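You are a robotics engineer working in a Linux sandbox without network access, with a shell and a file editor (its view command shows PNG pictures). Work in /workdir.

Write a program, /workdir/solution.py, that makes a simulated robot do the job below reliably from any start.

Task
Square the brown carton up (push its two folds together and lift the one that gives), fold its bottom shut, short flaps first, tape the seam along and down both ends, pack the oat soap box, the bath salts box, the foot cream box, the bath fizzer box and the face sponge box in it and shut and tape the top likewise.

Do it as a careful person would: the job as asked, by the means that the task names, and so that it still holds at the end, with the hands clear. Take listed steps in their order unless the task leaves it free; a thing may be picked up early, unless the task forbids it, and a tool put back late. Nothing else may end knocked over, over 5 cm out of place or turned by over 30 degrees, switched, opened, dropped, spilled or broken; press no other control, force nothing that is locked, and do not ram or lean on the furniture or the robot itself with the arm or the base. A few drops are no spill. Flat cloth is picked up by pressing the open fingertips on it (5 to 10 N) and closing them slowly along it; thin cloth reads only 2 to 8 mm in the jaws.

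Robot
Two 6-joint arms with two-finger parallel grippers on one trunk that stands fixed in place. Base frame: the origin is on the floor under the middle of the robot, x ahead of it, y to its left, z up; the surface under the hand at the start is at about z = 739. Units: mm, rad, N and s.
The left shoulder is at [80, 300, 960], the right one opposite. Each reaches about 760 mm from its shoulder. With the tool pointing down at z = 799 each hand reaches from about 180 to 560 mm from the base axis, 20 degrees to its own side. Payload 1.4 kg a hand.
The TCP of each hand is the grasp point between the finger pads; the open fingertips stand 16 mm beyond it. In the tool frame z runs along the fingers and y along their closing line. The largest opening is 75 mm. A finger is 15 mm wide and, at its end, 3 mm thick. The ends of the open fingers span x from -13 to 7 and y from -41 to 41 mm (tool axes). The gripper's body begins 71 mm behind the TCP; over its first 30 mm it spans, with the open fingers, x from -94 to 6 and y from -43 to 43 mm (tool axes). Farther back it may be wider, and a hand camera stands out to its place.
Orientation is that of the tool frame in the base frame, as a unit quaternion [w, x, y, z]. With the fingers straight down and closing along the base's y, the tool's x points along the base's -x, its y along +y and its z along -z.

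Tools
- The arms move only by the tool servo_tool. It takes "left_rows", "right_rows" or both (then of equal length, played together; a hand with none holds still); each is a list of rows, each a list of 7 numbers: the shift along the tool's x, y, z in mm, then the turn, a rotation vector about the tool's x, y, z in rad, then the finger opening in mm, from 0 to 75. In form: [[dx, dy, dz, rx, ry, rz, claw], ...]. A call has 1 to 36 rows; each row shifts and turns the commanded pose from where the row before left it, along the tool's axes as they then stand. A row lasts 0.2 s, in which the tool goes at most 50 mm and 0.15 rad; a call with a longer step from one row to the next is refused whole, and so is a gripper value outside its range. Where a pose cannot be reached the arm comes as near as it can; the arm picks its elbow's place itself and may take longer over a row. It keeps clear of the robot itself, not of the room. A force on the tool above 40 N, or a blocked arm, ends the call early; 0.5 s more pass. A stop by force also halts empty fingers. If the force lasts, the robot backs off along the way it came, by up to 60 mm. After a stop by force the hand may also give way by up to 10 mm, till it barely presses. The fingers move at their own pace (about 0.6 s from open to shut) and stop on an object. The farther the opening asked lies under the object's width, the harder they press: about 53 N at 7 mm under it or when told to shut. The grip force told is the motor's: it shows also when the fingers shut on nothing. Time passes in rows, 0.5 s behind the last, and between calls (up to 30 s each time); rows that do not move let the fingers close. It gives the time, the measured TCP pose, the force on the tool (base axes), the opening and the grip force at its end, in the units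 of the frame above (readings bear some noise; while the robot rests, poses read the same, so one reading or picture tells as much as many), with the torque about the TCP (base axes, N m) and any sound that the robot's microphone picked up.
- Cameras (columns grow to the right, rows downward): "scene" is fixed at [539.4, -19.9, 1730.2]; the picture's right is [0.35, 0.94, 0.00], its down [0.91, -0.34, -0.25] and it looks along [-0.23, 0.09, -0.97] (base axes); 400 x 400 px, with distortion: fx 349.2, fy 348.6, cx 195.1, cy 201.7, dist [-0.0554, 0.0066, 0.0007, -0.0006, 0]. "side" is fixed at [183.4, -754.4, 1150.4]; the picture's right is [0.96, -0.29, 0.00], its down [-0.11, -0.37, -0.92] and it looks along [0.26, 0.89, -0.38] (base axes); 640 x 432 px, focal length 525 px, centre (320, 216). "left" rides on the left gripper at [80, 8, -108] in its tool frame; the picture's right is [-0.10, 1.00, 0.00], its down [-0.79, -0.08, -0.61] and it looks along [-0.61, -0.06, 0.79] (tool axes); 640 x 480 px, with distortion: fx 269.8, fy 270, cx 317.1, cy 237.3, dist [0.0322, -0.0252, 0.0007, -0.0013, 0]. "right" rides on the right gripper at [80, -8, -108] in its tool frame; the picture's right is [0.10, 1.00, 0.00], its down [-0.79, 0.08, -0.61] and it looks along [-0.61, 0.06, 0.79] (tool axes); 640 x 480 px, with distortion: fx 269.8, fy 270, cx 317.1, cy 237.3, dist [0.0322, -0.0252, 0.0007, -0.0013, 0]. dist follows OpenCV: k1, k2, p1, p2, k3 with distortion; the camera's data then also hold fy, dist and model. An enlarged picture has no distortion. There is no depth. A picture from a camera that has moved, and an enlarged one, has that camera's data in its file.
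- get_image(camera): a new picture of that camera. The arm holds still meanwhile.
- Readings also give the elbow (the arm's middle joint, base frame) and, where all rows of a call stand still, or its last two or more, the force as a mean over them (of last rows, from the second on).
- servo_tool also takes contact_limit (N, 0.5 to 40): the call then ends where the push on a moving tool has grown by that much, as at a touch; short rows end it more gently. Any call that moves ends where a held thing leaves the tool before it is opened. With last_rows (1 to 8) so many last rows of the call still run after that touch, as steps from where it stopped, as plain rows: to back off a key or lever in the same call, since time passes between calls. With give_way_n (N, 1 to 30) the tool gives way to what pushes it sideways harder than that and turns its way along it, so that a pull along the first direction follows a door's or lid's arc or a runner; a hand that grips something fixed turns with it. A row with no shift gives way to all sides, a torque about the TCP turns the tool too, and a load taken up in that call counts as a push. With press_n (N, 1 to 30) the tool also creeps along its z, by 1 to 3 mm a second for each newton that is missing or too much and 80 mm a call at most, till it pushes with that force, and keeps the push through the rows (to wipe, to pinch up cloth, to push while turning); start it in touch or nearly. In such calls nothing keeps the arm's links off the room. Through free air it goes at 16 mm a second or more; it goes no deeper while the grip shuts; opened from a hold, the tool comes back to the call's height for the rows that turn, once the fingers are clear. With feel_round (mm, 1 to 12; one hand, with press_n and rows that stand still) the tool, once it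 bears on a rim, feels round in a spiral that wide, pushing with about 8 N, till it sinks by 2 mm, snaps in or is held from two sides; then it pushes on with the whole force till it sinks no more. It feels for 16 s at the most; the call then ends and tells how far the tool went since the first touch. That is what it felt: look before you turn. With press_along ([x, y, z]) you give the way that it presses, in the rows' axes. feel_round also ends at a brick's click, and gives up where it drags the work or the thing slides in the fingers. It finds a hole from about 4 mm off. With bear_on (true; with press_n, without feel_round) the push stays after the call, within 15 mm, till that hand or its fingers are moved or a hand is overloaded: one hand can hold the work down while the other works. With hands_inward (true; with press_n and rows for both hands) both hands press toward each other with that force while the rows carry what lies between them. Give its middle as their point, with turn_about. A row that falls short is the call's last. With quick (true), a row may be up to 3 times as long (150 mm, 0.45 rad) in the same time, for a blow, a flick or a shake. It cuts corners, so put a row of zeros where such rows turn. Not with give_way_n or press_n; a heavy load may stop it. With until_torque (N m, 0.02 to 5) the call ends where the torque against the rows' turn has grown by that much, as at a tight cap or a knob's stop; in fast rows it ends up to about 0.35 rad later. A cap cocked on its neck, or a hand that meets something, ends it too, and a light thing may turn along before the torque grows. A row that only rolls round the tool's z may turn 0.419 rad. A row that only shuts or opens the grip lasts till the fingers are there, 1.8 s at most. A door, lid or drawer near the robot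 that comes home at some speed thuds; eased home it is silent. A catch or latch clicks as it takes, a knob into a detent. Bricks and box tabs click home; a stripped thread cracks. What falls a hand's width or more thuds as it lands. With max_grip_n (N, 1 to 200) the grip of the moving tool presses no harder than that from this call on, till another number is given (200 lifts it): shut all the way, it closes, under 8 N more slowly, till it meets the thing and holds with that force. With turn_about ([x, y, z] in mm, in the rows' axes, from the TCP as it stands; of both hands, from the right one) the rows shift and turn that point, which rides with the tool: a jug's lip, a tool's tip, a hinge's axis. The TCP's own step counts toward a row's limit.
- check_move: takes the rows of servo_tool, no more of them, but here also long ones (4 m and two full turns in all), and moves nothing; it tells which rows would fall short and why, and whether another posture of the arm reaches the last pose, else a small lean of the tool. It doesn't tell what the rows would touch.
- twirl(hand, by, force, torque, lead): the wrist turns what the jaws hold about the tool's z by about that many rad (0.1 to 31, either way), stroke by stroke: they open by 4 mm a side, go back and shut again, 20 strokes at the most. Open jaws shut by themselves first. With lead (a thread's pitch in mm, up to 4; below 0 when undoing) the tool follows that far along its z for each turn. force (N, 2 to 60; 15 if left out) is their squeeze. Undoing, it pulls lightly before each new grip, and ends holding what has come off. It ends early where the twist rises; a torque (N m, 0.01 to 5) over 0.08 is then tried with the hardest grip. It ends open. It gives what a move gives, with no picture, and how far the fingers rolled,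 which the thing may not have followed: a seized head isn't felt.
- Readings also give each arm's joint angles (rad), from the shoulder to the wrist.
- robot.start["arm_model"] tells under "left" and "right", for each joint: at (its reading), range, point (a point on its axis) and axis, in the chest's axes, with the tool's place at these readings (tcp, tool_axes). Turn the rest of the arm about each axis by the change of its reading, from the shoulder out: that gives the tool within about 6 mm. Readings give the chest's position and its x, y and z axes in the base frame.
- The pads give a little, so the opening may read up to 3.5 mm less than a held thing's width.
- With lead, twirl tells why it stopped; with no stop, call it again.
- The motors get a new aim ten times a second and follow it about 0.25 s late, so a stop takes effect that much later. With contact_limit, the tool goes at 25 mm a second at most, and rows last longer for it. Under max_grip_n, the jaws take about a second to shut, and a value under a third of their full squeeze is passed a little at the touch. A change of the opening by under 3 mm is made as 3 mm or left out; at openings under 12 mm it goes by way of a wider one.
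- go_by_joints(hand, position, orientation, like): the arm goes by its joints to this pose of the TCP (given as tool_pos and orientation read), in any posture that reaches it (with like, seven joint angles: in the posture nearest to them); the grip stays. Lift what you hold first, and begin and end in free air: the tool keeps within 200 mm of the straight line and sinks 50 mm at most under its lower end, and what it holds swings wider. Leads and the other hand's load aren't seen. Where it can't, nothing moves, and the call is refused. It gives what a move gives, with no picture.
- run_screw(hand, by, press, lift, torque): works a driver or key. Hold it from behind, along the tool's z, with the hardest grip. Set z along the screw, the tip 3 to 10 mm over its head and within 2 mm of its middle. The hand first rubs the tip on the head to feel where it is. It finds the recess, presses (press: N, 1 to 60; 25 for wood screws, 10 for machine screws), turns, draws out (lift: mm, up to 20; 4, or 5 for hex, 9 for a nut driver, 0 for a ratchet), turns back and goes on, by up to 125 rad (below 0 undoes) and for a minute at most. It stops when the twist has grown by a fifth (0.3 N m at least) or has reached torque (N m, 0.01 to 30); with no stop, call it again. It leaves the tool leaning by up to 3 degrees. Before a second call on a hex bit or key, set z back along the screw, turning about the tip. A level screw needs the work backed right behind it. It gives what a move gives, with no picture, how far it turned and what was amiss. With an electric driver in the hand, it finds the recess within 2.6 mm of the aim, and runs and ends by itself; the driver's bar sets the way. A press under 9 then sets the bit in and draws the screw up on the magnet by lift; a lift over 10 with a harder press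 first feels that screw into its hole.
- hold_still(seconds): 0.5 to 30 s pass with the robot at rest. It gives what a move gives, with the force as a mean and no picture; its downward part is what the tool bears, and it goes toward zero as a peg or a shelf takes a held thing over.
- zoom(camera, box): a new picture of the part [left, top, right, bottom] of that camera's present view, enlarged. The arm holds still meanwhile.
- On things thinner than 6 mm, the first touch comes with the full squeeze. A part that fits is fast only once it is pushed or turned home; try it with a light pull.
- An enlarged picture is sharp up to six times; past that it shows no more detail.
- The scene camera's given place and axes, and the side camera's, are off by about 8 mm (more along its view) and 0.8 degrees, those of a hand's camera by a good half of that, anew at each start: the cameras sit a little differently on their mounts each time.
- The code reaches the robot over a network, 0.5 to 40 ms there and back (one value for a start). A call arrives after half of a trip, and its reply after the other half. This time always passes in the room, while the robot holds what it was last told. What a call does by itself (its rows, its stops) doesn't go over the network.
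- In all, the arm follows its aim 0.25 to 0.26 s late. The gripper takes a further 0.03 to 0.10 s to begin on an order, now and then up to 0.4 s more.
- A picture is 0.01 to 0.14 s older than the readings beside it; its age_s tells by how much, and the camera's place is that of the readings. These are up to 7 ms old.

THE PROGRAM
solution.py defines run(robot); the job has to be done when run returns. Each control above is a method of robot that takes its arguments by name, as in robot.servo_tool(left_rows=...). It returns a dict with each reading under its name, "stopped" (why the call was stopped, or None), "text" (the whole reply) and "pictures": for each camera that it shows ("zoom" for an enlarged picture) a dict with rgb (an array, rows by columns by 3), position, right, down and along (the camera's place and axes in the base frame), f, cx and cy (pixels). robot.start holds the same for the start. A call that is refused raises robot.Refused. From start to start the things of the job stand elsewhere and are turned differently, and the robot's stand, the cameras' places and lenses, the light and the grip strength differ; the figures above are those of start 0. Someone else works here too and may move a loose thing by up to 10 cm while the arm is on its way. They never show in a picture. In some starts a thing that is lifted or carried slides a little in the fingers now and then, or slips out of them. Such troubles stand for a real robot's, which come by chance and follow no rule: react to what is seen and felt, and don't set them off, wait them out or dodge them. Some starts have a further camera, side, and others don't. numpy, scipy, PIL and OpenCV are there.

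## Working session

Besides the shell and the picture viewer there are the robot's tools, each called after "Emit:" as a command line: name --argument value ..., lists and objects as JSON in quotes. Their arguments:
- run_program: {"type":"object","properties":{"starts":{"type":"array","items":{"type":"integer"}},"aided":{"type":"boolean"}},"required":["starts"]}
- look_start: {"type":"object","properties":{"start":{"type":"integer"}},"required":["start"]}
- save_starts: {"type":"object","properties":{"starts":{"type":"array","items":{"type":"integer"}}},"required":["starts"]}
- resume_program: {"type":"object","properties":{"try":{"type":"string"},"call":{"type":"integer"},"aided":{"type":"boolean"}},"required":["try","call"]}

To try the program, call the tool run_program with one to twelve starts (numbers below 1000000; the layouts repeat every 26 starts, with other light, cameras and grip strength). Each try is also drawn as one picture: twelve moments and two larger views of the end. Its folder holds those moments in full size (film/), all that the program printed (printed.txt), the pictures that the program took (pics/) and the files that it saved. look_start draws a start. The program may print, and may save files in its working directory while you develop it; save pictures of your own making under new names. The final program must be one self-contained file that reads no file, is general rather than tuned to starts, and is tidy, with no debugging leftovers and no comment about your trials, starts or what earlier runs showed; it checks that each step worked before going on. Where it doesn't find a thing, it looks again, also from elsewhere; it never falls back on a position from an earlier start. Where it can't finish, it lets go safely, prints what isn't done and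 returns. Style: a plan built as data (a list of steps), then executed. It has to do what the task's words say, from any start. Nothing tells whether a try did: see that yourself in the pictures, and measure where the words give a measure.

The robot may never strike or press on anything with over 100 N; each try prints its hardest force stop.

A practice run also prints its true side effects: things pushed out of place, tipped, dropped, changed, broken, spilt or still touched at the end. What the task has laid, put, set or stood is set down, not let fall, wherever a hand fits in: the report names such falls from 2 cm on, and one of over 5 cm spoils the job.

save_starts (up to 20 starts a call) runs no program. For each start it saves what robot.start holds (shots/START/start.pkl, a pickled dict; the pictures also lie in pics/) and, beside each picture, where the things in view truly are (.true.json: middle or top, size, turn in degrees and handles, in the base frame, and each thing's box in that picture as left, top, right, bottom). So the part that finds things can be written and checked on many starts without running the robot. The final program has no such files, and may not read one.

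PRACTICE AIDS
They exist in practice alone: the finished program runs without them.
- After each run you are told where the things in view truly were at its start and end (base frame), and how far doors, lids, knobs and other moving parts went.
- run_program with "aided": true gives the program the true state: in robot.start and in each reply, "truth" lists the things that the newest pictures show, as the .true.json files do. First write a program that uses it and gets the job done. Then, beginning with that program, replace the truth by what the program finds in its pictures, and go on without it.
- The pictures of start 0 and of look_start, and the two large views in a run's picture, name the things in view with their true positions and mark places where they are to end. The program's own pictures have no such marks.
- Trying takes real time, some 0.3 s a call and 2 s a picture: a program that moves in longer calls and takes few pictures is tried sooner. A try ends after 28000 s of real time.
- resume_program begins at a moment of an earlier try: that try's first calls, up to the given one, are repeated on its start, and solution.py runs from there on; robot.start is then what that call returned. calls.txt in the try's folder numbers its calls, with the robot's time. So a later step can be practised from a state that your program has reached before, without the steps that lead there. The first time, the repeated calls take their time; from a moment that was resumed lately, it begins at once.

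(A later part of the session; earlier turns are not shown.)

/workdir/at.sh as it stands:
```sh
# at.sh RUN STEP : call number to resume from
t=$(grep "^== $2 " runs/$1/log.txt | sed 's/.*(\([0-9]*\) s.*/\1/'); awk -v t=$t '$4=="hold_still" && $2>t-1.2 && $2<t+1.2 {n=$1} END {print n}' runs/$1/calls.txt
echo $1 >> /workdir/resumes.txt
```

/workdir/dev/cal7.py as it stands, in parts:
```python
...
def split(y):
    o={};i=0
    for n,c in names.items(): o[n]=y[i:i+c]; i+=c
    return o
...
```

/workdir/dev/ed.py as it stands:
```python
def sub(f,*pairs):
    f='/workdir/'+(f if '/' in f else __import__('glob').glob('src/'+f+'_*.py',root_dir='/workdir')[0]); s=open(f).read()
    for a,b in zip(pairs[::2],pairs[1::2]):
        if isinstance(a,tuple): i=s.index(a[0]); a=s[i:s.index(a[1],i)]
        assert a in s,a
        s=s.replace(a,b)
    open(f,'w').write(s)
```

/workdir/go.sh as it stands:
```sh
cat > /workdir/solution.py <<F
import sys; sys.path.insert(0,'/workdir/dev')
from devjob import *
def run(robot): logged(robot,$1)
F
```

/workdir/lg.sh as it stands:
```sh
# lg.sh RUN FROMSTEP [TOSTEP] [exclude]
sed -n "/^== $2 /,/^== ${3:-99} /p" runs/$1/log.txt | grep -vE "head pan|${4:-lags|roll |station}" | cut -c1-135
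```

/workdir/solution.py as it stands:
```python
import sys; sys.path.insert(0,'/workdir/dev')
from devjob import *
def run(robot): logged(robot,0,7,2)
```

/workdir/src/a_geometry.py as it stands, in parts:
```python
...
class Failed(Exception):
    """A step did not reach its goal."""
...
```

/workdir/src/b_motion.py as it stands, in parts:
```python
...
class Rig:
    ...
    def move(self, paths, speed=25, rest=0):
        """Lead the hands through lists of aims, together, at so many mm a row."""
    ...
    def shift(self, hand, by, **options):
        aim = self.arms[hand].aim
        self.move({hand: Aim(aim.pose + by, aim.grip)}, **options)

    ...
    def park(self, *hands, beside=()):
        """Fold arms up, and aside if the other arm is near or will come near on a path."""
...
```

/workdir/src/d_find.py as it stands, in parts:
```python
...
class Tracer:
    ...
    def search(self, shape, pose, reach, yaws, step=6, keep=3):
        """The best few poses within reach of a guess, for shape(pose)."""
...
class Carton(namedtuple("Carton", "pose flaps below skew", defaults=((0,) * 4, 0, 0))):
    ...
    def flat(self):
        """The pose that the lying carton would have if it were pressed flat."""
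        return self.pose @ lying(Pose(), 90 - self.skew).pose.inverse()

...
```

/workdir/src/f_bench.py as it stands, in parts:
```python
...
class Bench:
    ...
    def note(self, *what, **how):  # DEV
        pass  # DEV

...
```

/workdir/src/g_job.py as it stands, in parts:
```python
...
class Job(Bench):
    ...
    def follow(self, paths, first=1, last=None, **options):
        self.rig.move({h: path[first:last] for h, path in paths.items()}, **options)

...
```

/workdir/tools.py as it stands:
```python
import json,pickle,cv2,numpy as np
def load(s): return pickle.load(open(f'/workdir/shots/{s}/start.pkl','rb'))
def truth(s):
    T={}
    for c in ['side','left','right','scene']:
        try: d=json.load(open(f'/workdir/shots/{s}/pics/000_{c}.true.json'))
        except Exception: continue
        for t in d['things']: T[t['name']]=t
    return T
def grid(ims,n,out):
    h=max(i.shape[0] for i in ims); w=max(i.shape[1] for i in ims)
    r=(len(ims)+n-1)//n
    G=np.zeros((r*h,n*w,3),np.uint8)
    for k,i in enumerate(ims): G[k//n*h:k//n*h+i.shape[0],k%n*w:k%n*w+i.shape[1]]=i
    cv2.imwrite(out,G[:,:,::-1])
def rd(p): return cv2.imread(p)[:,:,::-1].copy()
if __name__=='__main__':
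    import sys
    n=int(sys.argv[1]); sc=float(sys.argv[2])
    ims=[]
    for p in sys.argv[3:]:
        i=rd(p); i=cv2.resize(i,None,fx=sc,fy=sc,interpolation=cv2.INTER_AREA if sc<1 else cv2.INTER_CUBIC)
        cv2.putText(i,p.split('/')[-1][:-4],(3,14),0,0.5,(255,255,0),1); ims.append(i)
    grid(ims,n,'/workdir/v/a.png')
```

Emit:
run_program --starts '[101,104,106,114,119,107]' --aided true

```text
start 101: the program ran to its end; ended at 782 s after 412 calls; force stops 0; side effects: none; picture: runs/131_start101/film.png
truly, at the start (base frame, mm): brown carton middle [461.0, 232.0, 745.0], turned -47.0 degrees; oat soap box middle [254.0, 366.0, 766.0], turned 23.0 degrees; brown carton inside top [429.0, 202.0, 821.0], turned -47.0 degrees; bath salts box middle [217.0, 448.0, 769.0], turned 28.0 degrees; foot cream box middle [324.0, 449.0, 766.0], turned -63.0 degrees; bath fizzer box middle [416.0, 441.0, 770.0], turned -69.0 degrees; face sponge box middle [376.0, 522.0, 765.0], turned -60.0 degrees; gift tray middle [311.0, 443.0, 749.0], turned -65.0 degrees; brown carton left bottom flap middle [375.0, 200.0, 751.0], turned to 0.0 degrees (shut 90.0, open 0.0); brown carton left wall middle [437.0, 258.0, 751.0], turned to 2.0 degrees (shut 90.0, open 0.0); brown carton front bottom flap middle [397.0, 172.0, 745.0], turned to 0.0 degrees (shut 90.0, open 0.0); brown carton left top flap middle [499.0, 316.0, 751.0], turned to 0.0 degrees (shut 90.0, open 0.0); brown carton back bottom flap middle [499.0, 62.0, 754.0], turned to 0.0 degrees (shut 90.0, open 0.0); brown carton front top flap middle [526.0, 293.0, 745.0], turned to 0.0 degrees (shut 90.0, open 0.0); brown carton right bottom flap middle [526.0, 40.0, 747.0], turned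 to -0.0 degrees (shut 90.0, open 0.0); brown carton back wall middle [564.0, 123.0, 754.0], turned to 178.0 degrees (shut 90.0, open 0.0)
truly, at the end (base frame, mm): brown carton middle [510.0, 124.0, 869.0], turned 161.0 degrees; oat soap box middle [254.0, 366.0, 766.0], turned 23.0 degrees; brown carton inside top [485.0, 52.0, 914.0], turned 161.0 degrees; bath salts box middle [217.0, 448.0, 769.0], turned 28.0 degrees; foot cream box middle [324.0, 449.0, 766.0], turned -63.0 degrees; bath fizzer box middle [416.0, 441.0, 770.0], turned -69.0 degrees; face sponge box middle [376.0, 522.0, 765.0], turned -60.0 degrees; brown carton left bottom flap middle [553.0, 29.0, 916.0], turned to 90.0 degrees (shut 90.0, open 0.0); brown carton left wall middle [589.0, 16.0, 869.0], turned to 88.9 degrees (shut 90.0, open 0.0); brown carton back bottom flap middle [470.0, 16.0, 920.0], turned to 90.3 degrees (shut 90.0, open 0.0); brown carton front bottom flap middle [497.0, 88.0, 920.0], turned to 90.0 degrees (shut 90.0, open 0.0); brown carton back wall middle [457.0, -20.0, 869.0], turned to 91.1 degrees (shut 90.0, open 0.0); brown carton right bottom flap middle [414.0, 76.0, 916.0], turned to 90.0 degrees (shut 90.0, open 0.0); brown carton left top flap middle [589.0, 16.0, 784.0], turned to 0.2 degrees (shut 90.0, open 0.0); brown carton back top flap middle [457.0, -19.0, 781.0], turned to 0.9 degrees (shut 90.0, open 0.0); brown carton right wall middle [378.0, 89.0, 869.0], turned to 88.9 degrees (shut 90.0, open 0.0)
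truly, parts that move: brown carton left bottom flap turns from 90 (shut) to 0 (open) degrees: 0 at the start, 0 to 144 on the way, 90 at the end; brown carton left wall turns from 90 (shut) to 0 (open) degrees: 2 at the start, 2 to 129.8 on the way, 88.9 at the end; brown carton front bottom flap turns from 90 (shut) to 0 (open) degrees: 0 at the start, 0 to 90.4 on the way, 90 at the end; brown carton left top flap turns from 90 (shut) to 0 (open) degrees: 0 at the start, 0 to 0.2 on the way, 0.2 at the end; brown carton back bottom flap turns from 90 (shut) to 0 (open) degrees: 0 at the start, -1.7 to 90.3 on the way, 90.3 at the end; brown carton front top flap turns from 90 (shut) to 0 (open) degrees: 0 at the start, -0.2 to 1.4 on the way, 0.3 at the end; brown carton right bottom flap turns from 90 (shut) to 0 (open) degrees: -0 at the start, -0 to 145.5 on the way, 90 at the end; brown carton back wall turns from 90 (shut) to 0 (open) degrees: 178 at the start, 45 to 178 on the way, 91.1 at the end
last step 6

start 104: the program ran to its end; ended at 933 s after 451 calls; force stops 0; side effects: none; picture: runs/131_start104/film.png
truly, at the start (base frame, mm): brown carton middle [398.0, -30.0, 745.0], turned -106.0 degrees; oat soap box middle [334.0, 368.0, 766.0], turned -111.0 degrees; brown carton inside top [355.0, -18.0, 822.0], turned -106.0 degrees; bath salts box middle [418.0, 337.0, 769.0], turned -106.0 degrees; foot cream box middle [344.0, 260.0, 766.0], turned 163.0 degrees; bath fizzer box middle [274.0, 200.0, 770.0], turned 157.0 degrees; face sponge box middle [359.0, 172.0, 765.0], turned 166.0 degrees; brown carton front bottom flap middle [313.0, -6.0, 745.0], turned to 0.0 degrees (shut 90.0, open 0.0); brown carton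 left bottom flap middle [326.0, 27.0, 752.0], turned to 0.0 degrees (shut 90.0, open 0.0); brown carton back bottom flap middle [272.0, -151.0, 754.0], turned to 0.0 degrees (shut 90.0, open 0.0); brown carton left wall middle [408.0, 4.0, 752.0], turned to 2.0 degrees (shut 90.0, open 0.0); gift tray middle [348.0, 273.0, 750.0], turned 161.0 degrees; brown carton right bottom flap middle [267.0, -185.0, 748.0], turned to -0.0 degrees (shut 90.0, open 0.0); brown carton back wall middle [358.0, -174.0, 754.0], turned to 178.0 degrees (shut 90.0, open 0.0); brown carton right wall middle [348.0, -208.0, 748.0], turned to 2.0 degrees (shut 90.0, open 0.0); brown carton left top flap middle [489.0, -19.0, 752.0], turned to 0.0 degrees (shut 90.0, open 0.0)
truly, at the end (base frame, mm): brown carton middle [411.0, -109.0, 870.0], turned -45.0 degrees; oat soap box middle [334.0, 369.0, 766.0], turned -111.0 degrees; brown carton inside top [465.0, -54.0, 915.0], turned -45.0 degrees; bath salts box middle [418.0, 337.0, 769.0], turned -106.0 degrees; foot cream box middle [343.0, 260.0, 766.0], turned 163.0 degrees; bath fizzer box middle [273.0, 200.0, 770.0], turned 157.0 degrees; face sponge box middle [359.0, 172.0, 765.0], turned 166.0 degrees; brown carton right bottom flap middle [517.0, -106.0, 917.0], turned to 90.1 degrees (shut 90.0, open 0.0); brown carton right wall middle [545.0, -132.0, 870.0], turned to 89.8 degrees (shut 90.0, open 0.0); brown carton front bottom flap middle [438.0, -81.0, 920.0], turned to 90.3 degrees (shut 90.0, open 0.0); brown carton back bottom flap middle [492.0, -27.0, 920.0], turned to 90.3 degrees (shut 90.0, open 0.0); brown carton right top flap middle [545.0, -133.0, 785.0], turned to 0.0 degrees (shut 90.0, open 0.0); brown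 carton back wall middle [519.0, 1.0, 870.0], turned to 90.2 degrees (shut 90.0, open 0.0); brown carton left bottom flap middle [412.0, -2.0, 917.0], turned to 90.1 degrees (shut 90.0, open 0.0); brown carton left wall middle [385.0, 25.0, 870.0], turned to 89.8 degrees (shut 90.0, open 0.0); brown carton front top flap middle [411.0, -108.0, 781.0], turned to 1.2 degrees (shut 90.0, open 0.0)
truly, parts that move: brown carton front bottom flap turns from 90 (shut) to 0 (open) degrees: 0 at the start, -0.2 to 90.3 on the way, 90.3 at the end; brown carton left bottom flap turns from 90 (shut) to 0 (open) degrees: 0 at the start, 0 to 145.4 on the way, 90.1 at the end; brown carton back bottom flap turns from 90 (shut) to 0 (open) degrees: 0 at the start, -2.6 to 90.3 on the way, 90.3 at the end; brown carton left wall turns from 90 (shut) to 0 (open) degrees: 2 at the start, 2 to 135 on the way, 89.8 at the end; brown carton right bottom flap turns from 90 (shut) to 0 (open) degrees: -0 at the start, -0.9 to 143.2 on the way, 90.1 at the end; brown carton back wall turns from 90 (shut) to 0 (open) degrees: 178 at the start, 45 to 178 on the way, 90.2 at the end; brown carton right wall turns from 90 (shut) to 0 (open) degrees: 2 at the start, 2 to 135 on the way, 89.8 at the end; brown carton left top flap turns from 90 (shut) to 0 (open) degrees: 0 at the start, 0 to 0 on the way, -0 at the end
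[1] the right fingers do not get down to the table
last step 6

start 106: the program ran to its end; ended at 788 s after 372 calls; force stops 0; side effects: none; picture: runs/131_start106/film.png
truly, at the start (base frame, mm): brown carton middle [474.0, -86.0, 741.0], turned -86.0 degrees; oat soap box middle [415.0, 304.0, 762.0], turned -89.0 degrees; brown carton inside top [429.0, -89.0, 818.0], turned -86.0 degrees; bath salts box middle [505.0, 306.0, 765.0], turned -84.0 degrees; foot cream box middle [465.0, 207.0, 762.0], turned -175.0 degrees; bath fizzer box middle [422.0, 125.0, 766.0], turned 179.0 degrees; face sponge box middle [512.0, 131.0, 761.0], turned -172.0 degrees; brown carton left bottom flap middle [386.0, -57.0, 747.0], turned to 0.0 degrees (shut 90.0, open 0.0); brown carton front bottom flap middle [385.0, -92.0, 741.0], turned to 0.0 degrees (shut 90.0, open 0.0); gift tray middle [464.0, 221.0, 746.0], turned -177.0 degrees; brown carton back bottom flap middle [396.0, -242.0, 750.0], turned to 0.0 degrees (shut 90.0, open 0.0); brown carton left wall middle [471.0, -51.0, 747.0], turned to 2.0 degrees (shut 90.0, open 0.0); brown carton right bottom flap middle [403.0, -277.0, 743.0], turned to -0.0 degrees (shut 90.0, open 0.0); brown carton back wall middle [485.0, -235.0, 750.0], turned to 178.0 degrees (shut 90.0, open 0.0); brown carton right wall middle [488.0, -270.0, 743.0], turned to 2.0 degrees (shut 90.0, open 0.0); brown carton left top flap middle [556.0, -44.0, 747.0], turned to 0.0 degrees (shut 90.0, open 0.0)
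truly, at the end (base frame, mm): brown carton middle [440.0, -160.0, 866.0], turned -33.0 degrees; oat soap box middle [415.0, 305.0, 762.0], turned -89.0 degrees; brown carton inside top [482.0, -96.0, 910.0], turned -33.0 degrees; bath salts box middle [505.0, 307.0, 765.0], turned -84.0 degrees; foot cream box middle [465.0, 208.0, 762.0], turned -175.0 degrees; bath fizzer box middle [425.0, 138.0, 766.0], turned -176.0 degrees; face sponge box middle [513.0, 133.0, 761.0], turned -173.0 degrees; brown carton right bottom flap middle [543.0, -135.0, 912.0], turned to 90.0 degrees (shut 90.0, open 0.0); brown carton right wall middle [576.0, -156.0, 866.0], turned to 90.0 degrees (shut 90.0, open 0.0); brown carton front bottom flap middle [461.0, -128.0, 916.0], turned to 90.3 degrees (shut 90.0, open 0.0); brown carton back bottom flap middle [502.0, -63.0, 916.0], turned to 90.3 degrees (shut 90.0, open 0.0); brown carton right top flap middle [576.0, -156.0, 781.0], turned to 0.1 degrees (shut 90.0, open 0.0); brown carton back wall middle [523.0, -31.0, 866.0], turned to 90.0 degrees (shut 90.0, open 0.0); brown carton left bottom flap middle [420.0, -56.0, 912.0], turned to 90.0 degrees (shut 90.0, open 0.0); brown carton left wall middle [387.0, -35.0, 866.0], turned to 90.0 degrees (shut 90.0, open 0.0); brown carton front top flap middle [440.0, -160.0, 777.0], turned to 0.6 degrees (shut 90.0, open 0.0)
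truly, parts that move: brown carton left bottom flap turns from 90 (shut) to 0 (open) degrees: 0 at the start, 0 to 145.1 on the way, 90 at the end; brown carton front bottom flap turns from 90 (shut) to 0 (open) degrees: 0 at the start, -0.2 to 90.3 on the way, 90.3 at the end; brown carton back bottom flap turns from 90 (shut) to 0 (open) degrees: 0 at the start, -2.1 to 90.3 on the way, 90.3 at the end; brown carton left wall turns from 90 (shut) to 0 (open) degrees: 2 at the start, 2 to 135 on the way, 90 at the end; brown carton right bottom flap turns from 90 (shut) to 0 (open) degrees: -0 at the start, -0.8 to 143.7 on the way, 90 at the end; brown carton back wall turns from 90 (shut) to 0 (open) degrees: 178 at the start, 45 to 178 on the way, 90 at the end; brown carton right wall turns from 90 (shut) to 0 (open) degrees: 2 at the start, 2 to 135 on the way, 90 at the end; brown carton left top flap turns from 90 (shut) to 0 (open) degrees: 0 at the start, 0 to 1.3 on the way, 1.2 at the end
last step 6

start 114: the program ran to its end; ended at 687 s after 185 calls; force stops 0; side effects: none; picture: runs/131_start114/film.png
truly, at the start (base frame, mm): brown carton middle [402.0, 141.0, 747.0], turned -28.0 degrees; oat soap box middle [367.0, 489.0, 769.0], turned 147.0 degrees; brown carton inside top [381.0, 102.0, 824.0], turned -28.0 degrees; bath salts box middle [319.0, 413.0, 772.0], turned 152.0 degrees; foot cream box middle [259.0, 502.0, 769.0], turned 61.0 degrees; bath fizzer box middle [215.0, 583.0, 773.0], turned 55.0 degrees; face sponge box middle [169.0, 505.0, 768.0], turned 64.0 degrees; gift tray middle [271.0, 495.0, 752.0], turned 59.0 degrees; brown carton left bottom flap middle [331.0, 83.0, 754.0], turned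 to 0.0 degrees (shut 90.0, open 0.0); brown carton front bottom flap middle [360.0, 63.0, 747.0], turned to 0.0 degrees (shut 90.0, open 0.0); brown carton left wall middle [371.0, 158.0, 754.0], turned to 2.0 degrees (shut 90.0, open 0.0); brown carton back bottom flap middle [493.0, -7.0, 756.0], turned to 0.0 degrees (shut 90.0, open 0.0); brown carton right bottom flap middle [525.0, -20.0, 750.0], turned to -0.0 degrees (shut 90.0, open 0.0); brown carton back wall middle [534.0, 71.0, 756.0], turned to 178.0 degrees (shut 90.0, open 0.0); brown carton left top flap middle [410.0, 233.0, 754.0], turned to 0.0 degrees (shut 90.0, open 0.0); brown carton front top flap middle [443.0, 220.0, 747.0], turned to 0.0 degrees (shut 90.0, open 0.0)
truly, at the end (base frame, mm): brown carton middle [417.0, 387.0, 784.0], turned -95.0 degrees; oat soap box middle [367.0, 489.0, 769.0], turned 147.0 degrees; brown carton inside top [370.0, 365.0, 856.0], turned -95.0 degrees; bath salts box middle [308.0, 449.0, 772.0], turned 169.0 degrees; foot cream box middle [259.0, 502.0, 769.0], turned 61.0 degrees; bath fizzer box middle [215.0, 583.0, 773.0], turned 55.0 degrees; face sponge box middle [169.0, 505.0, 768.0], turned 64.0 degrees; brown carton back bottom flap middle [315.0, 251.0, 830.0], turned to 0.1 degrees (shut 90.0, open 0.0); brown carton left bottom flap middle [335.0, 426.0, 846.0], turned to 0.7 degrees (shut 90.0, open 0.0); brown carton back wall middle [404.0, 243.0, 830.0], turned to 143.9 degrees (shut 90.0, open 0.0); brown carton right bottom flap middle [316.0, 219.0, 769.0], turned to 0.9 degrees (shut 90.0, open 0.0); brown carton front bottom flap middle [328.0, 395.0, 785.0], turned to 0.6 degrees (shut 90.0, open 0.0); brown carton left wall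 middle [419.0, 418.0, 846.0], turned to 36.1 degrees (shut 90.0, open 0.0); brown carton right wall middle [401.0, 211.0, 768.0], turned to 36.1 degrees (shut 90.0, open 0.0); brown carton back top flap middle [492.0, 235.0, 830.0], turned to 0.0 degrees (shut 90.0, open 0.0); brown carton left top flap middle [504.0, 411.0, 846.0], turned to 0.1 degrees (shut 90.0, open 0.0)
truly, parts that move: brown carton left bottom flap turns from 90 (shut) to 0 (open) degrees: 0 at the start, 0 to 0.9 on the way, 0.7 at the end; brown carton front bottom flap turns from 90 (shut) to 0 (open) degrees: 0 at the start, 0 to 0.7 on the way, 0.6 at the end; brown carton left wall turns from 90 (shut) to 0 (open) degrees: 2 at the start, 2 to 97.4 on the way, 36.1 at the end; brown carton back bottom flap turns from 90 (shut) to 0 (open) degrees: 0 at the start, 0 to 0.1 on the way, 0.1 at the end; brown carton right bottom flap turns from 90 (shut) to 0 (open) degrees: -0 at the start, -0 to 0.9 on the way, 0.9 at the end; brown carton back wall turns from 90 (shut) to 0 (open) degrees: 178 at the start, 82.6 to 178 on the way, 143.9 at the end; brown carton left top flap turns from 90 (shut) to 0 (open) degrees: 0 at the start, 0 to 0.1 on the way, 0.1 at the end; brown carton front top flap turns from 90 (shut) to 0 (open) degrees: 0 at the start, -0.1 to 0.5 on the way, 0.5 at the end
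[2] the carton is not to be seen
[2] the carton is not to be seen
[2] STOPPED
last step 2

start 119: the program ran to its end; ended at 857 s after 421 calls; force stops 0; side effects: none; picture: runs/131_start119/film.png
truly, at the start (base frame, mm): oat soap box middle [592.0, 95.0, 766.0], turned -111.0 degrees; brown carton inside top [393.0, -207.0, 821.0], turned -127.0 degrees; bath salts box middle [676.0, 63.0, 769.0], turned -106.0 degrees; foot cream box middle [602.0, -13.0, 766.0], turned 163.0 degrees; bath fizzer box middle [532.0, -74.0, 770.0], turned 157.0 degrees; face sponge box middle [618.0, -102.0, 765.0], turned 166.0 degrees; brown carton front bottom flap middle [358.0, -180.0, 745.0], turned to 0.0 degrees (shut 90.0, open 0.0); brown carton back bottom flap middle [267.0, -299.0, 754.0], turned to 0.0 degrees (shut 90.0, open 0.0); brown carton left bottom flap middle [383.0, -154.0, 751.0], turned to 0.0 degrees (shut 90.0, open 0.0); brown carton back wall middle [338.0, -353.0, 754.0], turned to 178.0 degrees (shut 90.0, open 0.0); brown carton right bottom flap middle [249.0, -329.0, 747.0], turned to -0.0 degrees (shut 90.0, open 0.0); brown carton left wall middle [450.0, -206.0, 751.0], turned to 2.0 degrees (shut 90.0, open 0.0); brown carton right wall middle [317.0, -381.0, 747.0], turned to 2.0 degrees (shut 90.0, open 0.0); brown carton front top flap middle [500.0, -288.0, 745.0], turned to 0.0 degrees (shut 90.0, open 0.0); brown carton back top flap middle [409.0, -407.0, 754.0], turned to 0.0 degrees (shut 90.0, open 0.0); brown carton left top flap middle [518.0, -257.0, 751.0], turned to 0.0 degrees (shut 90.0, open 0.0)
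truly, at the end (base frame, mm): brown carton middle [380.0, -252.0, 869.0], turned -39.0 degrees; oat soap box middle [592.0, 95.0, 766.0], turned -111.0 degrees; brown carton inside top [427.0, -192.0, 914.0], turned -39.0 degrees; bath salts box middle [676.0, 64.0, 769.0], turned -106.0 degrees; foot cream box middle [602.0, -13.0, 766.0], turned 163.0 degrees; bath fizzer box middle [536.0, -68.0, 770.0], turned 153.0 degrees; face sponge box middle [618.0, -101.0, 765.0], turned 166.0 degrees; brown carton right bottom flap middle [484.0, -238.0, 916.0], turned to 90.0 degrees (shut 90.0, open 0.0); brown carton right wall middle [514.0, -261.0, 869.0], turned to 90.8 degrees (shut 90.0, open 0.0); brown carton front bottom flap middle [403.0, -222.0, 920.0], turned to 90.2 degrees (shut 90.0, open 0.0); brown carton back bottom flap middle [450.0, -160.0, 920.0], turned to 90.3 degrees (shut 90.0, open 0.0); brown carton right top flap middle [514.0, -261.0, 785.0], turned to -0.0 degrees (shut 90.0, open 0.0); carton leaflet middle [638.0, -416.0, 876.0], turned -135.0 degrees; brown carton back wall middle [474.0, -131.0, 869.0], turned to 89.2 degrees (shut 90.0, open 0.0); brown carton left bottom flap middle [369.0, -145.0, 916.0], turned to 90.0 degrees (shut 90.0, open 0.0); brown carton left wall middle [339.0, -121.0, 869.0], turned to 90.8 degrees (shut 90.0, open 0.0)
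truly, parts that move: brown carton front bottom flap turns from 90 (shut) to 0 (open) degrees: 0 at the start, -1 to 90.3 on the way, 90.2 at the end; brown carton back bottom flap turns from 90 (shut) to 0 (open) degrees: 0 at the start, -1.9 to 90.3 on the way, 90.3 at the end; brown carton left bottom flap turns from 90 (shut) to 0 (open) degrees: 0 at the start, 0 to 143.3 on the way, 90 at the end; brown carton back wall turns from 90 (shut) to 0 (open) degrees: 178 at the start, 45 to 178 on the way, 89.2 at the end; brown carton right bottom flap turns from 90 (shut) to 0 (open) degrees: -0 at the start, -0.2 to 144 on the way, 90 at the end; brown carton left wall turns from 90 (shut) to 0 (open) degrees: 2 at the start, 2 to 135 on the way, 90.8 at the end; brown carton right wall turns from 90 (shut) to 0 (open) degrees: 2 at the start, 2 to 135 on the way, 90.8 at the end; brown carton front top flap turns from 90 (shut) to 0 (open) degrees: 0 at the start, -0.5 to 1.3 on the way, 1.1 at the end
[4] a short flap does not stay down
last step 6

start 107: the program ran to its end; ended at 952 s after 456 calls; force stops 0; side effects: none; picture: runs/131_start107/film.png
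truly, at the start (base frame, mm): brown carton middle [570.0, -120.0, 751.0], turned -79.0 degrees; oat soap box middle [534.0, 258.0, 773.0], turned -94.0 degrees; brown carton inside top [526.0, -128.0, 828.0], turned -79.0 degrees; bath salts box middle [624.0, 254.0, 776.0], turned -89.0 degrees; foot cream box middle [576.0, 158.0, 773.0], turned -180.0 degrees; bath fizzer box middle [528.0, 80.0, 777.0], turned 174.0 degrees; face sponge box middle [618.0, 79.0, 772.0], turned -177.0 degrees; brown carton left bottom flap middle [480.0, -101.0, 758.0], turned to 0.0 degrees (shut 90.0, open 0.0); brown carton front bottom flap middle [483.0, -136.0, 751.0], turned to 0.0 degrees (shut 90.0, open 0.0); gift tray middle [577.0, 172.0, 756.0], turned 178.0 degrees; brown carton left wall middle [564.0, -85.0, 758.0], turned to 2.0 degrees (shut 90.0, open 0.0); brown carton back bottom flap middle [511.0, -284.0, 760.0], turned to 0.0 degrees (shut 90.0, open 0.0); brown carton right bottom flap middle [521.0, -318.0, 754.0], turned to -0.0 degrees (shut 90.0, open 0.0); brown carton back wall middle [598.0, -267.0, 760.0], turned to 178.0 degrees (shut 90.0, open 0.0); brown carton left top flap middle [647.0, -70.0, 758.0], turned to 0.0 degrees (shut 90.0, open 0.0); brown carton front top flap middle [657.0, -103.0, 751.0], turned to 0.0 degrees (shut 90.0, open 0.0)
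truly, at the end (base frame, mm): brown carton middle [451.0, -185.0, 876.0], turned -35.0 degrees; oat soap box middle [534.0, 259.0, 773.0], turned -94.0 degrees; brown carton inside top [494.0, -122.0, 921.0], turned -35.0 degrees; bath salts box middle [624.0, 254.0, 776.0], turned -89.0 degrees; foot cream box middle [576.0, 159.0, 773.0], turned -180.0 degrees; bath fizzer box middle [551.0, 100.0, 777.0], turned 175.0 degrees; face sponge box middle [618.0, 80.0, 772.0], turned -177.0 degrees; brown carton right bottom flap middle [554.0, -164.0, 923.0], turned to 90.0 degrees (shut 90.0, open 0.0); brown carton right wall middle [586.0, -185.0, 876.0], turned to 90.6 degrees (shut 90.0, open 0.0); brown carton front bottom flap middle [472.0, -154.0, 927.0], turned to 90.3 degrees (shut 90.0, open 0.0); brown carton back bottom flap middle [515.0, -89.0, 927.0], turned to 90.3 degrees (shut 90.0, open 0.0); brown carton right top flap middle [586.0, -185.0, 791.0], turned to 0.0 degrees (shut 90.0, open 0.0); brown carton back wall middle [537.0, -58.0, 876.0], turned to 89.4 degrees (shut 90.0, open 0.0); brown carton left bottom flap middle [433.0, -79.0, 923.0], turned to 90.0 degrees (shut 90.0, open 0.0); brown carton left wall middle [402.0, -58.0, 876.0], turned to 90.6 degrees (shut 90.0, open 0.0); brown carton front top flap middle [451.0, -185.0, 787.0], turned to 0.6 degrees (shut 90.0, open 0.0)
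truly, parts that move: brown carton left bottom flap turns from 90 (shut) to 0 (open) degrees: 0 at the start, 0 to 142.5 on the way, 90 at the end; brown carton front bottom flap turns from 90 (shut) to 0 (open) degrees: 0 at the start, 0 to 90.3 on the way, 90.3 at the end; brown carton left wall turns from 90 (shut) to 0 (open) degrees: 2 at the start, 2 to 135 on the way, 90.6 at the end; brown carton back bottom flap turns from 90 (shut) to 0 (open) degrees: 0 at the start, -1.9 to 90.3 on the way, 90.3 at the end; brown carton right bottom flap turns from 90 (shut) to 0 (open) degrees: -0 at the start, -0 to 143.2 on the way, 90 at the end; brown carton back wall turns from 90 (shut) to 0 (open) degrees: 178 at the start, 45 to 178 on the way, 89.4 at the end; brown carton left top flap turns from 90 (shut) to 0 (open) degrees: 0 at the start, 0 to 0 on the way, -0 at the end; brown carton front top flap turns from 90 (shut) to 0 (open) degrees: 0 at the start, -0.1 to 1.4 on the way, 0.6 at the end
[6] the tape gun has slipped from the fingers
last step 6
```

```bash
cd /workdir; grep -hE "^  (end|tape) " runs/131_*/log.txt | cut -c1-140; sh lg.sh 131_start114 1 3 "lags" | head -32; F=$(for r in 101 104 106 119 107; do ls runs/131_start$r/pics/*_right.png | sort -t/ -k4 -n | tail -1; done); python3 tools.py 5 0.5 $F
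```

```text
  end  (0.639 [ 1. -1.  0.]) 
  tape  [52. 51. 18. 22. 28. 87. 88. 85. 87. 79. 71. 90. 87. 52. 52.] 
  end  (0.601 [-1. -4.  0.]) 
  tape  [ 80.  75.  86.  86.  87.  95.  95.  95.  97. 107. 109.  57.  66.  72.  67.] 
  end  (0.537 [-2. -1.  0.]) 
  tape  [ 88.  89.  93.  92.  96.  98.  97.  99. 102.  95. 102.  42.  39.  92.  91.] 
  end  (0.614 [ 1. -1.  0.]) 
  tape  [ 91.  95.  99. 104. 104. 105. 103. 103. 107. 107. 109.  48.  42.  58.  56.] 
  end  (0.58 [2. 1. 0.]) 
  tape  [70. 60. 61. 43. 47. 61. 59. 64. 60. 62. 70. 48. 48. 82. 80.] 
== 1 push the carton's folds (119 s, #54)
  station 0.14 (466 137 112 110) 
  slide 0.28 (466,137/112 [140.  -3.   0.] ((10 0 0) (40 0 75))) 
   saw carton 465,129 az116 sk90.0 f0,0,0,0 q69 | err -2,1,2 a0.8 sk88.0 f0,0,0,0
  station 0.18 (465 129 117 0) 
  squaring 0.38 (0 30 0.2) 
  squaring 0.18 (-10 30 0.6) 
  landed  ([ 14. -16.   3.] [ 0.  6. -0.]) 
#76 landed L e[-6  1 -3] F[0 0 2] w0 R e[-10 -11   0] F[-3 -4  7] w14 c[467 128 752] az115 w0 th2.0 
  shut  ([ 14. -16.   3.] [ 0.  6. -0.] 362 13) 
#80 shut L e[ 5 -8  3] F[-7 14  1] w0 R e[-4 10  2] F[  7 -14   4] w13 c[474 115 752] az116 w0 th2.0 
   saw carton 460,137 az115 sk52.2 f-2,-2,2,0 q63,23,32,37,31,31 | err -2,0,-1 a0.2 sk53.0 f0,0,0,0
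== 2 square the carton up (193 s, #93)
  squaring 0.39 (-16 30 0.2) 
  squaring 0.32 (-10 42 0.6) 
#98 square L e[ 1 -6  3] F[-3  3  4] w0 R e[-5  4  1] F[ 1 -2  2] w56 c[436 192 826] az115 w0 th96.6 
  span  228 
#100 span L e[ 1 -6  3] F[-2  3  0] w0 R e[-4 -5 -6] F[ 1 -3 13] w62 c[435 192 825] az115 w0 th96.8 
  >> stopped in row 2 (right hand): the held thing left the tool; the commanded pose is now the measured one
#109 over L e[0 0 0] F[0 0 0] w0 R e[-46 -50 -78] F[-1 -2  1] w60 c[433 294 796] az66 w0 th26.1 
   saw carton NOTHING 20,29,30,25,14,29
   saw carton NOTHING 24,31,29,20,18,25
   saw carton NOTHING 27,28,29,21,8,30
   saw carton NOTHING 23,31,25,22,8,22
   saw carton NOTHING 29,27,33,28,20,33
   saw carton NOTHING 24,21,28,25,16,23
square the carton up: the carton is not to be seen
  tips [ 163.8 -207.2   79.2] [-260.1 -193.2  143.9] [709, 380]
#143 L e[1 0 2] F[-1 -2  2] w75 R e[1 1 1] F[0 1 0] w74 c[410 315 807] az84 w0 th36.1 
   saw carton NOTHING 28,28,29,25,13,30
   saw carton NOTHING 24,30,26,22,18,25
   saw carton NOTHING 27,27,30,20,8,31
```

View /workdir/v/a.png

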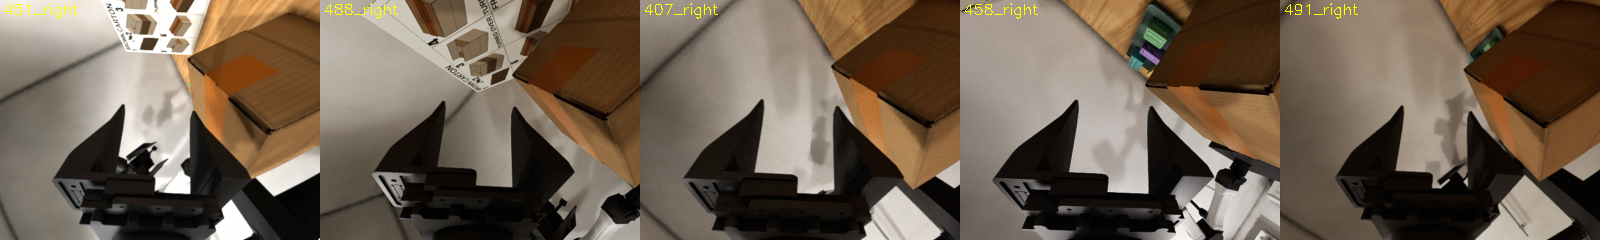

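```bash
cd /workdir; sed -n '/    def unfold/,/    def crease/p' src/g_job.py; sed -n '/^def squaring/,/^def standing/p' src/e_paths.py; sed -n '94,112p' runs/131_start114/calls.txt | cut -c1-160; grep -hE -A3 "^#[0-9]+ square" runs/131_start10[146]/log.txt | cut -c1-120; ls runs/131_start114/pics | grep png | sort -n | awk -F_ '$1>95 && $1<135' | tr '\n' ' '
```

```text
    def unfold(self):
        if self.carton.is_flat:
            self.bring(lambda carton: [*squarings(carton, self.trays()), reachings(lying(carton.flat, 90))],
                       lambda carton: [carton, lying(carton.flat, 98)])
            self.pry(self.reach_folds())
            self.expect(*self.guesses)
            self.rig.withdraw()
            self.see_carton()
        if self.carton.is_flat:
            raise Failed("the carton has fallen flat again")

    def square(self):
        rig, flat = self.rig, self.carton.flat
        paths = self.reach_folds()
        self.follow(paths, 2, speed=10)
        self.note("square", snap=None)  # DEV
        onward = overbending(flat, rig.pose("right"))
        self.follow(onward, 0, 1, speed=6, rest=1)
        self.note("span", option=norm(rig.pose("right") @ TIP - rig.pose("left") @ TIP), snap=None)  # DEV
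        if self.span() > 265:
            rig.move({h: [aim._replace(force=0.3 * aim.force) for aim in path[:5:-1]] for h, path in paths.items()}, 8)
            raise Failed("the carton has not come square between the hands")
        self.expect(*self.guesses[::-1])
        rig.shift("left", flat.R @ (-20, 0, 20))
        rig.shift("left", flat.R @ (-10, 0, 50))
        rig.park("left")
        self.follow(onward, 1, 4, speed=10)
        self.note("over", snap=None)  # DEV
        rig.wait(10)
        self.follow(onward, 4, speed=12)
        self.see_carton()
        if not -20 < self.carton.skew < 7:
            raise Failed("the carton does not stay square")

    def stand(self, needs=short_foldings):
        """Stand the lying carton at a place where the hands can do what is needed next."""
        if self.carton.is_upright:
            return
        self.bring(lambda carton: [reachings(carton)], enough=-0.02)
        first = self.carton

        def standings(last):
            return ways(functools.partial(standing, first, last.pose), SIDE, SWINGS, (1, -1))

        upright = first._replace(pose=level(*first.pose.p[:2], self.height + first.foot, heading(first.pose.R[:, 0])))
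        last = self.station(upright, lambda carton: [*needs(carton), standings(carton)])
        (hand, *_), paths = self.choose("standing the carton up", standings(last))
        self.approach(paths)
        self.guesses += [last, upright]
        try:
            self.follow(paths, 1, 5, speed=15, rest=2)
            self.follow(paths, 5, -2, speed=18)
            self.note("hangs", snap=last.pose.p)  # DEV
            self.follow(paths, -2, -1, speed=8, rest=1)
        finally:
            self.rig.grip(hand, 40)
        self.follow(paths, -1)
        self.expect(last, first)
        self.see_carton()
        if not self.carton.is_upright:
            raise Failed("the carton does not stand")

    # ------------------------------------------------------------ folding

    def crease(self, k):
def squaring(carton, trays, hand, along, lean, ahead, crease=9):
    """Down beside both folds, into them, up with the right one, and on till the carton is square.

    While it is flat, one right fingertip stands on the table and the other is as high as the crease.
    Once it has opened, the right fingers straddle the fold and roll with it, lest it wedge between them.
    The left ones slide up to their fold nearly upright, as a leaning tip would dig in, and then lean away
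    from the rising wall.
    """
    table, start = carton.flat @ Pose((8 * carton.is_flat - 75, along, -7)), 90 - carton.skew
    first, down, wide = (19, -4 * UP, round(crease / sin(lean) - 4)) if carton.is_flat else (5, ZERO, 56)

    def aim(s, point, force=ZERO, angle=0):
        rolled = lean if carton.is_flat else np.interp(max(angle, start), (60, 90), (24, lean))
        slant, grip = (np.interp(angle, (35, 70), (10, lean)), 0) if s > 0 else (-rolled, wide)
        R = axes(vec(sin(slant), ahead + angle / 400, -cos(slant)), -EY)
        beside = vec(cos(slant), 0, sin(slant)) if carton.is_flat else vec(-cos(slant), 0, 0.2 + sin(slant))
        return tip_aim(table, point + grip / 2 * beside, R, grip, force, trays)

    def corner(angle):
        return vec(112 + 150 * cos(angle), 0, 4 + 150 * sin(angle))

    def squeeze(angle):
        return np.interp(angle, (30, 50, 70, 90), (first, 8, 5.5, 4.5)) * unit(corner(angle) + (110, 0, -4))

    fold, other, push = vec(-113, 0, 2), corner(start) + (1, 0, -2), squeeze(start)
    angles = np.maximum((10, 22, 35, 50, 70, 90), start)
    if hand == "left":
        return [aim(1, fold + (-20, 0, 70)), aim(1, fold - 17 * EX, -3 * UP), aim(1, fold, vec(5, 0, -2)),
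                aim(1, fold, push * EX - 3 * UP), *(aim(1, fold, squeeze(a) * EX - 2 * UP, a) for a in angles)]
    landing = 18 * ahead * EY if carton.is_flat else vec(16, 0, 4)
    return [aim(-1, other + (12, 0, 70)), aim(-1, other - down + landing, down),
            aim(-1, other - down, down - 2 * unit(push)), aim(-1, other - down, down - push),
            *(aim(-1, corner(a), -squeeze(a), a) for a in angles)]


def overbending(flat, square):
    """Press the raised corner on with loosened fingers, far past square, so that the creases set."""
    def aim(angle, down, left, lift=0):
        shift = flat.R @ (150 * cos(angle) - 1, 0, 150 * sin(angle) - 152 + lift)
        return Aim(square + shift, 61, -flat.R @ (left, 0, down))

    return {"right": [aim(92, 15, 3), aim(105, 14, 2), aim(120, 10, 2), aim(136, 9, 2.5, 5),
                      *(aim(angle, 0, 0, 8) for angle in (135, 120, 105, 90)), aim(80, 0, 0, 60)]}


def flap_grasp(hinge, bend, swing, flip, off):
    """The tool pose that holds a flap by its faces, or is off it; its hinge runs along x, with y into the carton."""
    z = turn(EY, swing) @ -UP
    return hinge @ Pose(ZERO, turn(EX, -bend)) @ Pose((62 + off) * UP, axes(z, flip * np.cross(z, EY))).back(off / 3)


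def standing(carton, last, hand, swing, flip):
94 195.7 s servo_tool
95 197.3 s servo_tool
96 200.2 s servo_tool
97 202.8 s servo_tool
98 207.8 s servo_tool
99 207.8 s get_image
100 209.3 s servo_tool
101 209.4 s get_image
102 211.2 s servo_tool
103 212.6 s servo_tool
104 213.3 s servo_tool
105 214.4 s servo_tool
106 215.2 s go_by_joints
107 217.2 s servo_tool
108 219.1 s servo_tool
109 222.1 s servo_tool
110 222.1 s get_image
111 232.6 s hold_still
112 237.3 s servo_tool
#93 square L e[-3 -9  5] F[-3  5  7] w0 R e[-3  4  4] F[ 1 -2  1] w56 c[504 233 823] az108 w0 th96.6 lb2
  span  228 
#95 span L e[-3 -9  5] F[-2  3  2] w0 R e[-4 -4 -8] F[ 2 -3 13] w61 c[503 234 822] az108 w0 th97.7 lb6
  >> stopped in row 4 (right hand): the held thing left the tool; the commanded pose is now the measured one
--
#164 square L e[ 6 -3  3] F[0 4 4] w0 R e[-4  7  3] F[ 1 -2  3] w56 c[444  -6 823] az106 w0 th97.2 
  span  233 
#166 span L e[ 6 -3  4] F[0 6 1] w0 R e[-2 -6 -4] F[ 0 -7 15] w62 c[444  -5 823] az106 w0 th97.5 
  >> stopped in row 3 (right hand): the held thing left the tool; the commanded pose is now the measured one
--
#95 square L e[-3 -9  4] F[-2  2  2] w0 R e[0 1 2] F[ 1 -2  1] w57 c[463 -68 819] az96 w0 th94.9 lb2
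  span  230 
#97 span L e[-3 -9  4] F[-2  5  4] w0 R e[-3 -2 -6] F[ 2 -2 12] w62 c[463 -66 818] az97 w0 th101.2 lb7
#102 over L e[0 0 0] F[0 0 0] w0 R e[-14 -22  -5] F[ -5 -13  19] w62 c[459   7 796] az97 w0 th135.0 kt-1
096_scene.png 099_scene.png 110_zoom.png 111_left.png 112_right.png 120_scene.png 122_scene.png 132_scene.png 
```

```bash
cd /workdir; ls runs/131_start114/ runs/131_start114/film | tr '\n' ' '; echo; python3 - <<'E'
import glob,re
n=0
for f in sorted(glob.glob('runs/1[0-3]*_start*/log.txt')):
    t=open(f).read(); m=re.search(r'#\d+ span (.*)\n((?:  >>.*\n)*)#\d+ over (.*)\n(.*)',t)
    if not m: continue
    n+=1
    def c(s): 
        k=re.search(r'R e\[(.*?)\] F\[(.*?)\] w(\d+) c\[(.*?)\] az(\S+) w\S+ th(\S+)',s); return k and k.groups()
    a,b=c(m[1]),c(m[3])
    if not a or not b: continue
    opt=re.findall(r'squaring \S+ \((.*?)\)',t[:m.start()])[-1]
    d=float(b[4])-float(a[4])
    if abs(d)>5 or float(b[5])<127 or 'start114' in f: print(f[5:-8],int(f.split('start')[1][:-8])%26,'(%s)'%opt,'stop' if m[2] else '    ','F',a[1],'az',a[4],'th',a[5],'-> e',b[0],'F',b[1],'daz %d'%d,'th',b[5])
print(n)
E
sh pn.sh 131_start114 99 3; cat pn.sh
```

```text
runs/131_start114/: calls.txt film film.png log.txt pics printed.txt solution.py state3.pkl views.pkl  runs/131_start114/film: 00_0s.png 01_25s.png 02_52s.png 03_110s.png 04_142s.png 05_166s.png 06_200s.png 07_222s.png 08_346s.png 09_460s.png 10_608s.png 11_687s.png 
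108_start78 0 (0 42 0.4) stop F  0 -6 15 az 106 th 97.5 -> e  31 -32  -4 F   3 -10  10 daz 10 th 135.0
108_start95 17 (-20 42 0.6)      F  1  1 12 az 112 th 102.7 -> e  12 -20  -4 F  0 -8 11 daz 9 th 135.0
116_start104 0 (0 42 0.6) stop F -1 -5 14 az 106 th 97.6 -> e  20 -23  -4 F  0 -7 11 daz 10 th 135.0
119_start114 10 (0 42 0.6) stop F  3 -1 12 az 109 th 97.7 -> e -12  -8  -7 F -1 -6 11 daz 1 th 135.0
119_start123 19 (0 42 0.2) stop F -2 -4 15 az 67 th 96.1 -> e -48 -27 -56 F -3 -5  2 daz 5 th 22.6
119_start124 20 (0 42 0.2) stop F  0 -5 14 az 89 th 96.9 -> e   2 -14  -4 F -1 -5 11 daz 8 th 135.0
122_start128 24 (0 42 0.2)      F -1 -2 13 az 68 th 96.9 -> e -7 -3 -4 F -2 -4 11 daz 6 th 135.0
122_start130 0 (0 42 0.2)      F  0 -4 17 az 93 th 98.1 -> e  20 -26   0 F   0 -10  13 daz 12 th 135.0
128_start147 17 (-10 42 0.6)      F  1 -4 14 az 110 th 97.6 -> e   9 -18  -4 F  1 -8 10 daz 7 th 135.0
129_start159 3 (0 42 0.4) stop F -1 -4 14 az 80 th 96.7 -> e  10 -32  -6 F  -3 -10  11 daz 8 th 135.0
129_start182 0 (0 42 0.4) stop F  1 -5 17 az 103 th 97.4 -> e  14 -27  -3 F  -3 -12  15 daz 11 th 135.0
131_start104 0 (0 42 0.6) stop F  0 -7 15 az 106 th 97.5 -> e  25 -27  -2 F  2 -7 10 daz 9 th 135.0
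131_start114 10 (-10 42 0.6) stop F  1 -3 13 az 115 th 96.8 -> e -46 -50 -78 F -1 -2  1 daz -49 th 26.1
90
runs/131_start114/pics/120_scene.png
runs/131_start114/pics/122_scene.png
runs/131_start114/pics/132_scene.png
# pn.sh RUN CALL [N] : the names of the N pictures taken from that call on
k=$(awk -v c=$2 '$1<c && ($4=="zoom"||$4=="get_image")' runs/$1/calls.txt | wc -l)
ls runs/$1/pics/*.png | grep -v /000_ | sort -V | tail -n +$((k+1)) | head -${3:-3}
```

```bash
cd /workdir/dev && cat > e1.py <<'E'
from ed import sub
sub('g','''        rig.shift("left", flat.R @ (-10, 0, 50))
        rig.park("left")
        self.follow(onward, 1, 4, speed=10)
        self.note("over", snap=None)  # DEV
''','''        self.note("off", snap=None)  # DEV
        rig.shift("left", flat.R @ (-10, 0, 50))
        self.note("up", snap=None)  # DEV
        rig.park("left")
        for aim in onward["right"][:4]:
            rig.move({"right": aim}, 10)
            self.note("over", snap=None)  # DEV
            if rig.lag("right", aim)[2] > 30:
                raise Failed("the fingers have slipped off the carton's corner")
''')
E
python3 e1.py; cd ..; sed -n '/^def snap/,/^def /p' dev/*.py | head -20 | cut -c1-200; sh go.sh "0,-1,2"; sh at.sh 131_start114 2; python3 tools.py 3 1 runs/131_start114/pics/{120,122,132}_scene.png
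```

```text
def snap(rig,n,hands=SIDE,at=None,span=450):
    T={}
    if at is not None and 'side' in rig.cams:
        v=View('side',rig.cams['side'],None); h=min(215,span/2*v.focal[0]/norm(at-v.pose.p)); u,w=np.clip(v.pixels(at),h,v.size-h)
        rig.robot.zoom(camera='side',box=[int(u-h),int(w-h),int(u+h),int(w+h)]); T=rig.robot.T
    rig.robot.get_image(camera='scene'); st(rig,n,hands)
from cam import *
rng=np.random.default_rng(0); h='left'
MOUNT=Pose((80,8,-108),axes(vec(-.61,-.06,.79),vec(-.1,1,0)))
q=rng.uniform(JOINT_LOW+.15,JOINT_HIGH-.15,(1500000,6)); q[:,0]=rng.uniform(-.3,1.5,len(q))
p,R,_=forward(h,q); eye=p+R@MOUNT.p; d=R@MOUNT.R[:,2]; d2=R@MOUNT.R@unit(vec(0,-.35,1))
hit=eye+d2*((740-eye[:,2])/d2[:,2])[:,None]
ok=(d2[:,2]<-.62)&(eye[:,2]>980)&(eye[:,2]<1130)&(hit[:,0]>420)&(hit[:,0]<620)&(hit[:,1]>-120)&(hit[:,1]<300)
q=q[ok]; hit=hit[ok]; B=arm_balls(h,q,hand_balls(h,0))
PARK=vec(0.1,-0.7,2.1,1.15,1.57,0); print(joints(h,tool_pose(h,PARK))); print('park',tool_pose(h,PARK).p,tool_pose(h,PARK).R[:,2])
PB=arm_balls('right',PARK[None],hand_balls('right',0)); print([block_gap(PB,b) for b in ROBOT_BLOCKS])
ok=((B[...,0]+B[...,3]).max(1)<530)&((B[...,1]+B[...,3]).max(1)<345)&((B[...,2]-B[...,3]).min(1)>880)&(ball_gap(B,PB)>50)
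for b in ROBOT_BLOCKS: ok&=block_gap(B,b)>40
q=q[ok]; hit=hit[ok]; ok=np.array([joints(h,tool_pose(h,a))[1]>.1 and norm(joints(h,tool_pose(h,a))[0]-a)<.01 for a in q]); q=q[ok]; hit=hit[ok]; print(len(q))
def jac(a,M):
93
```

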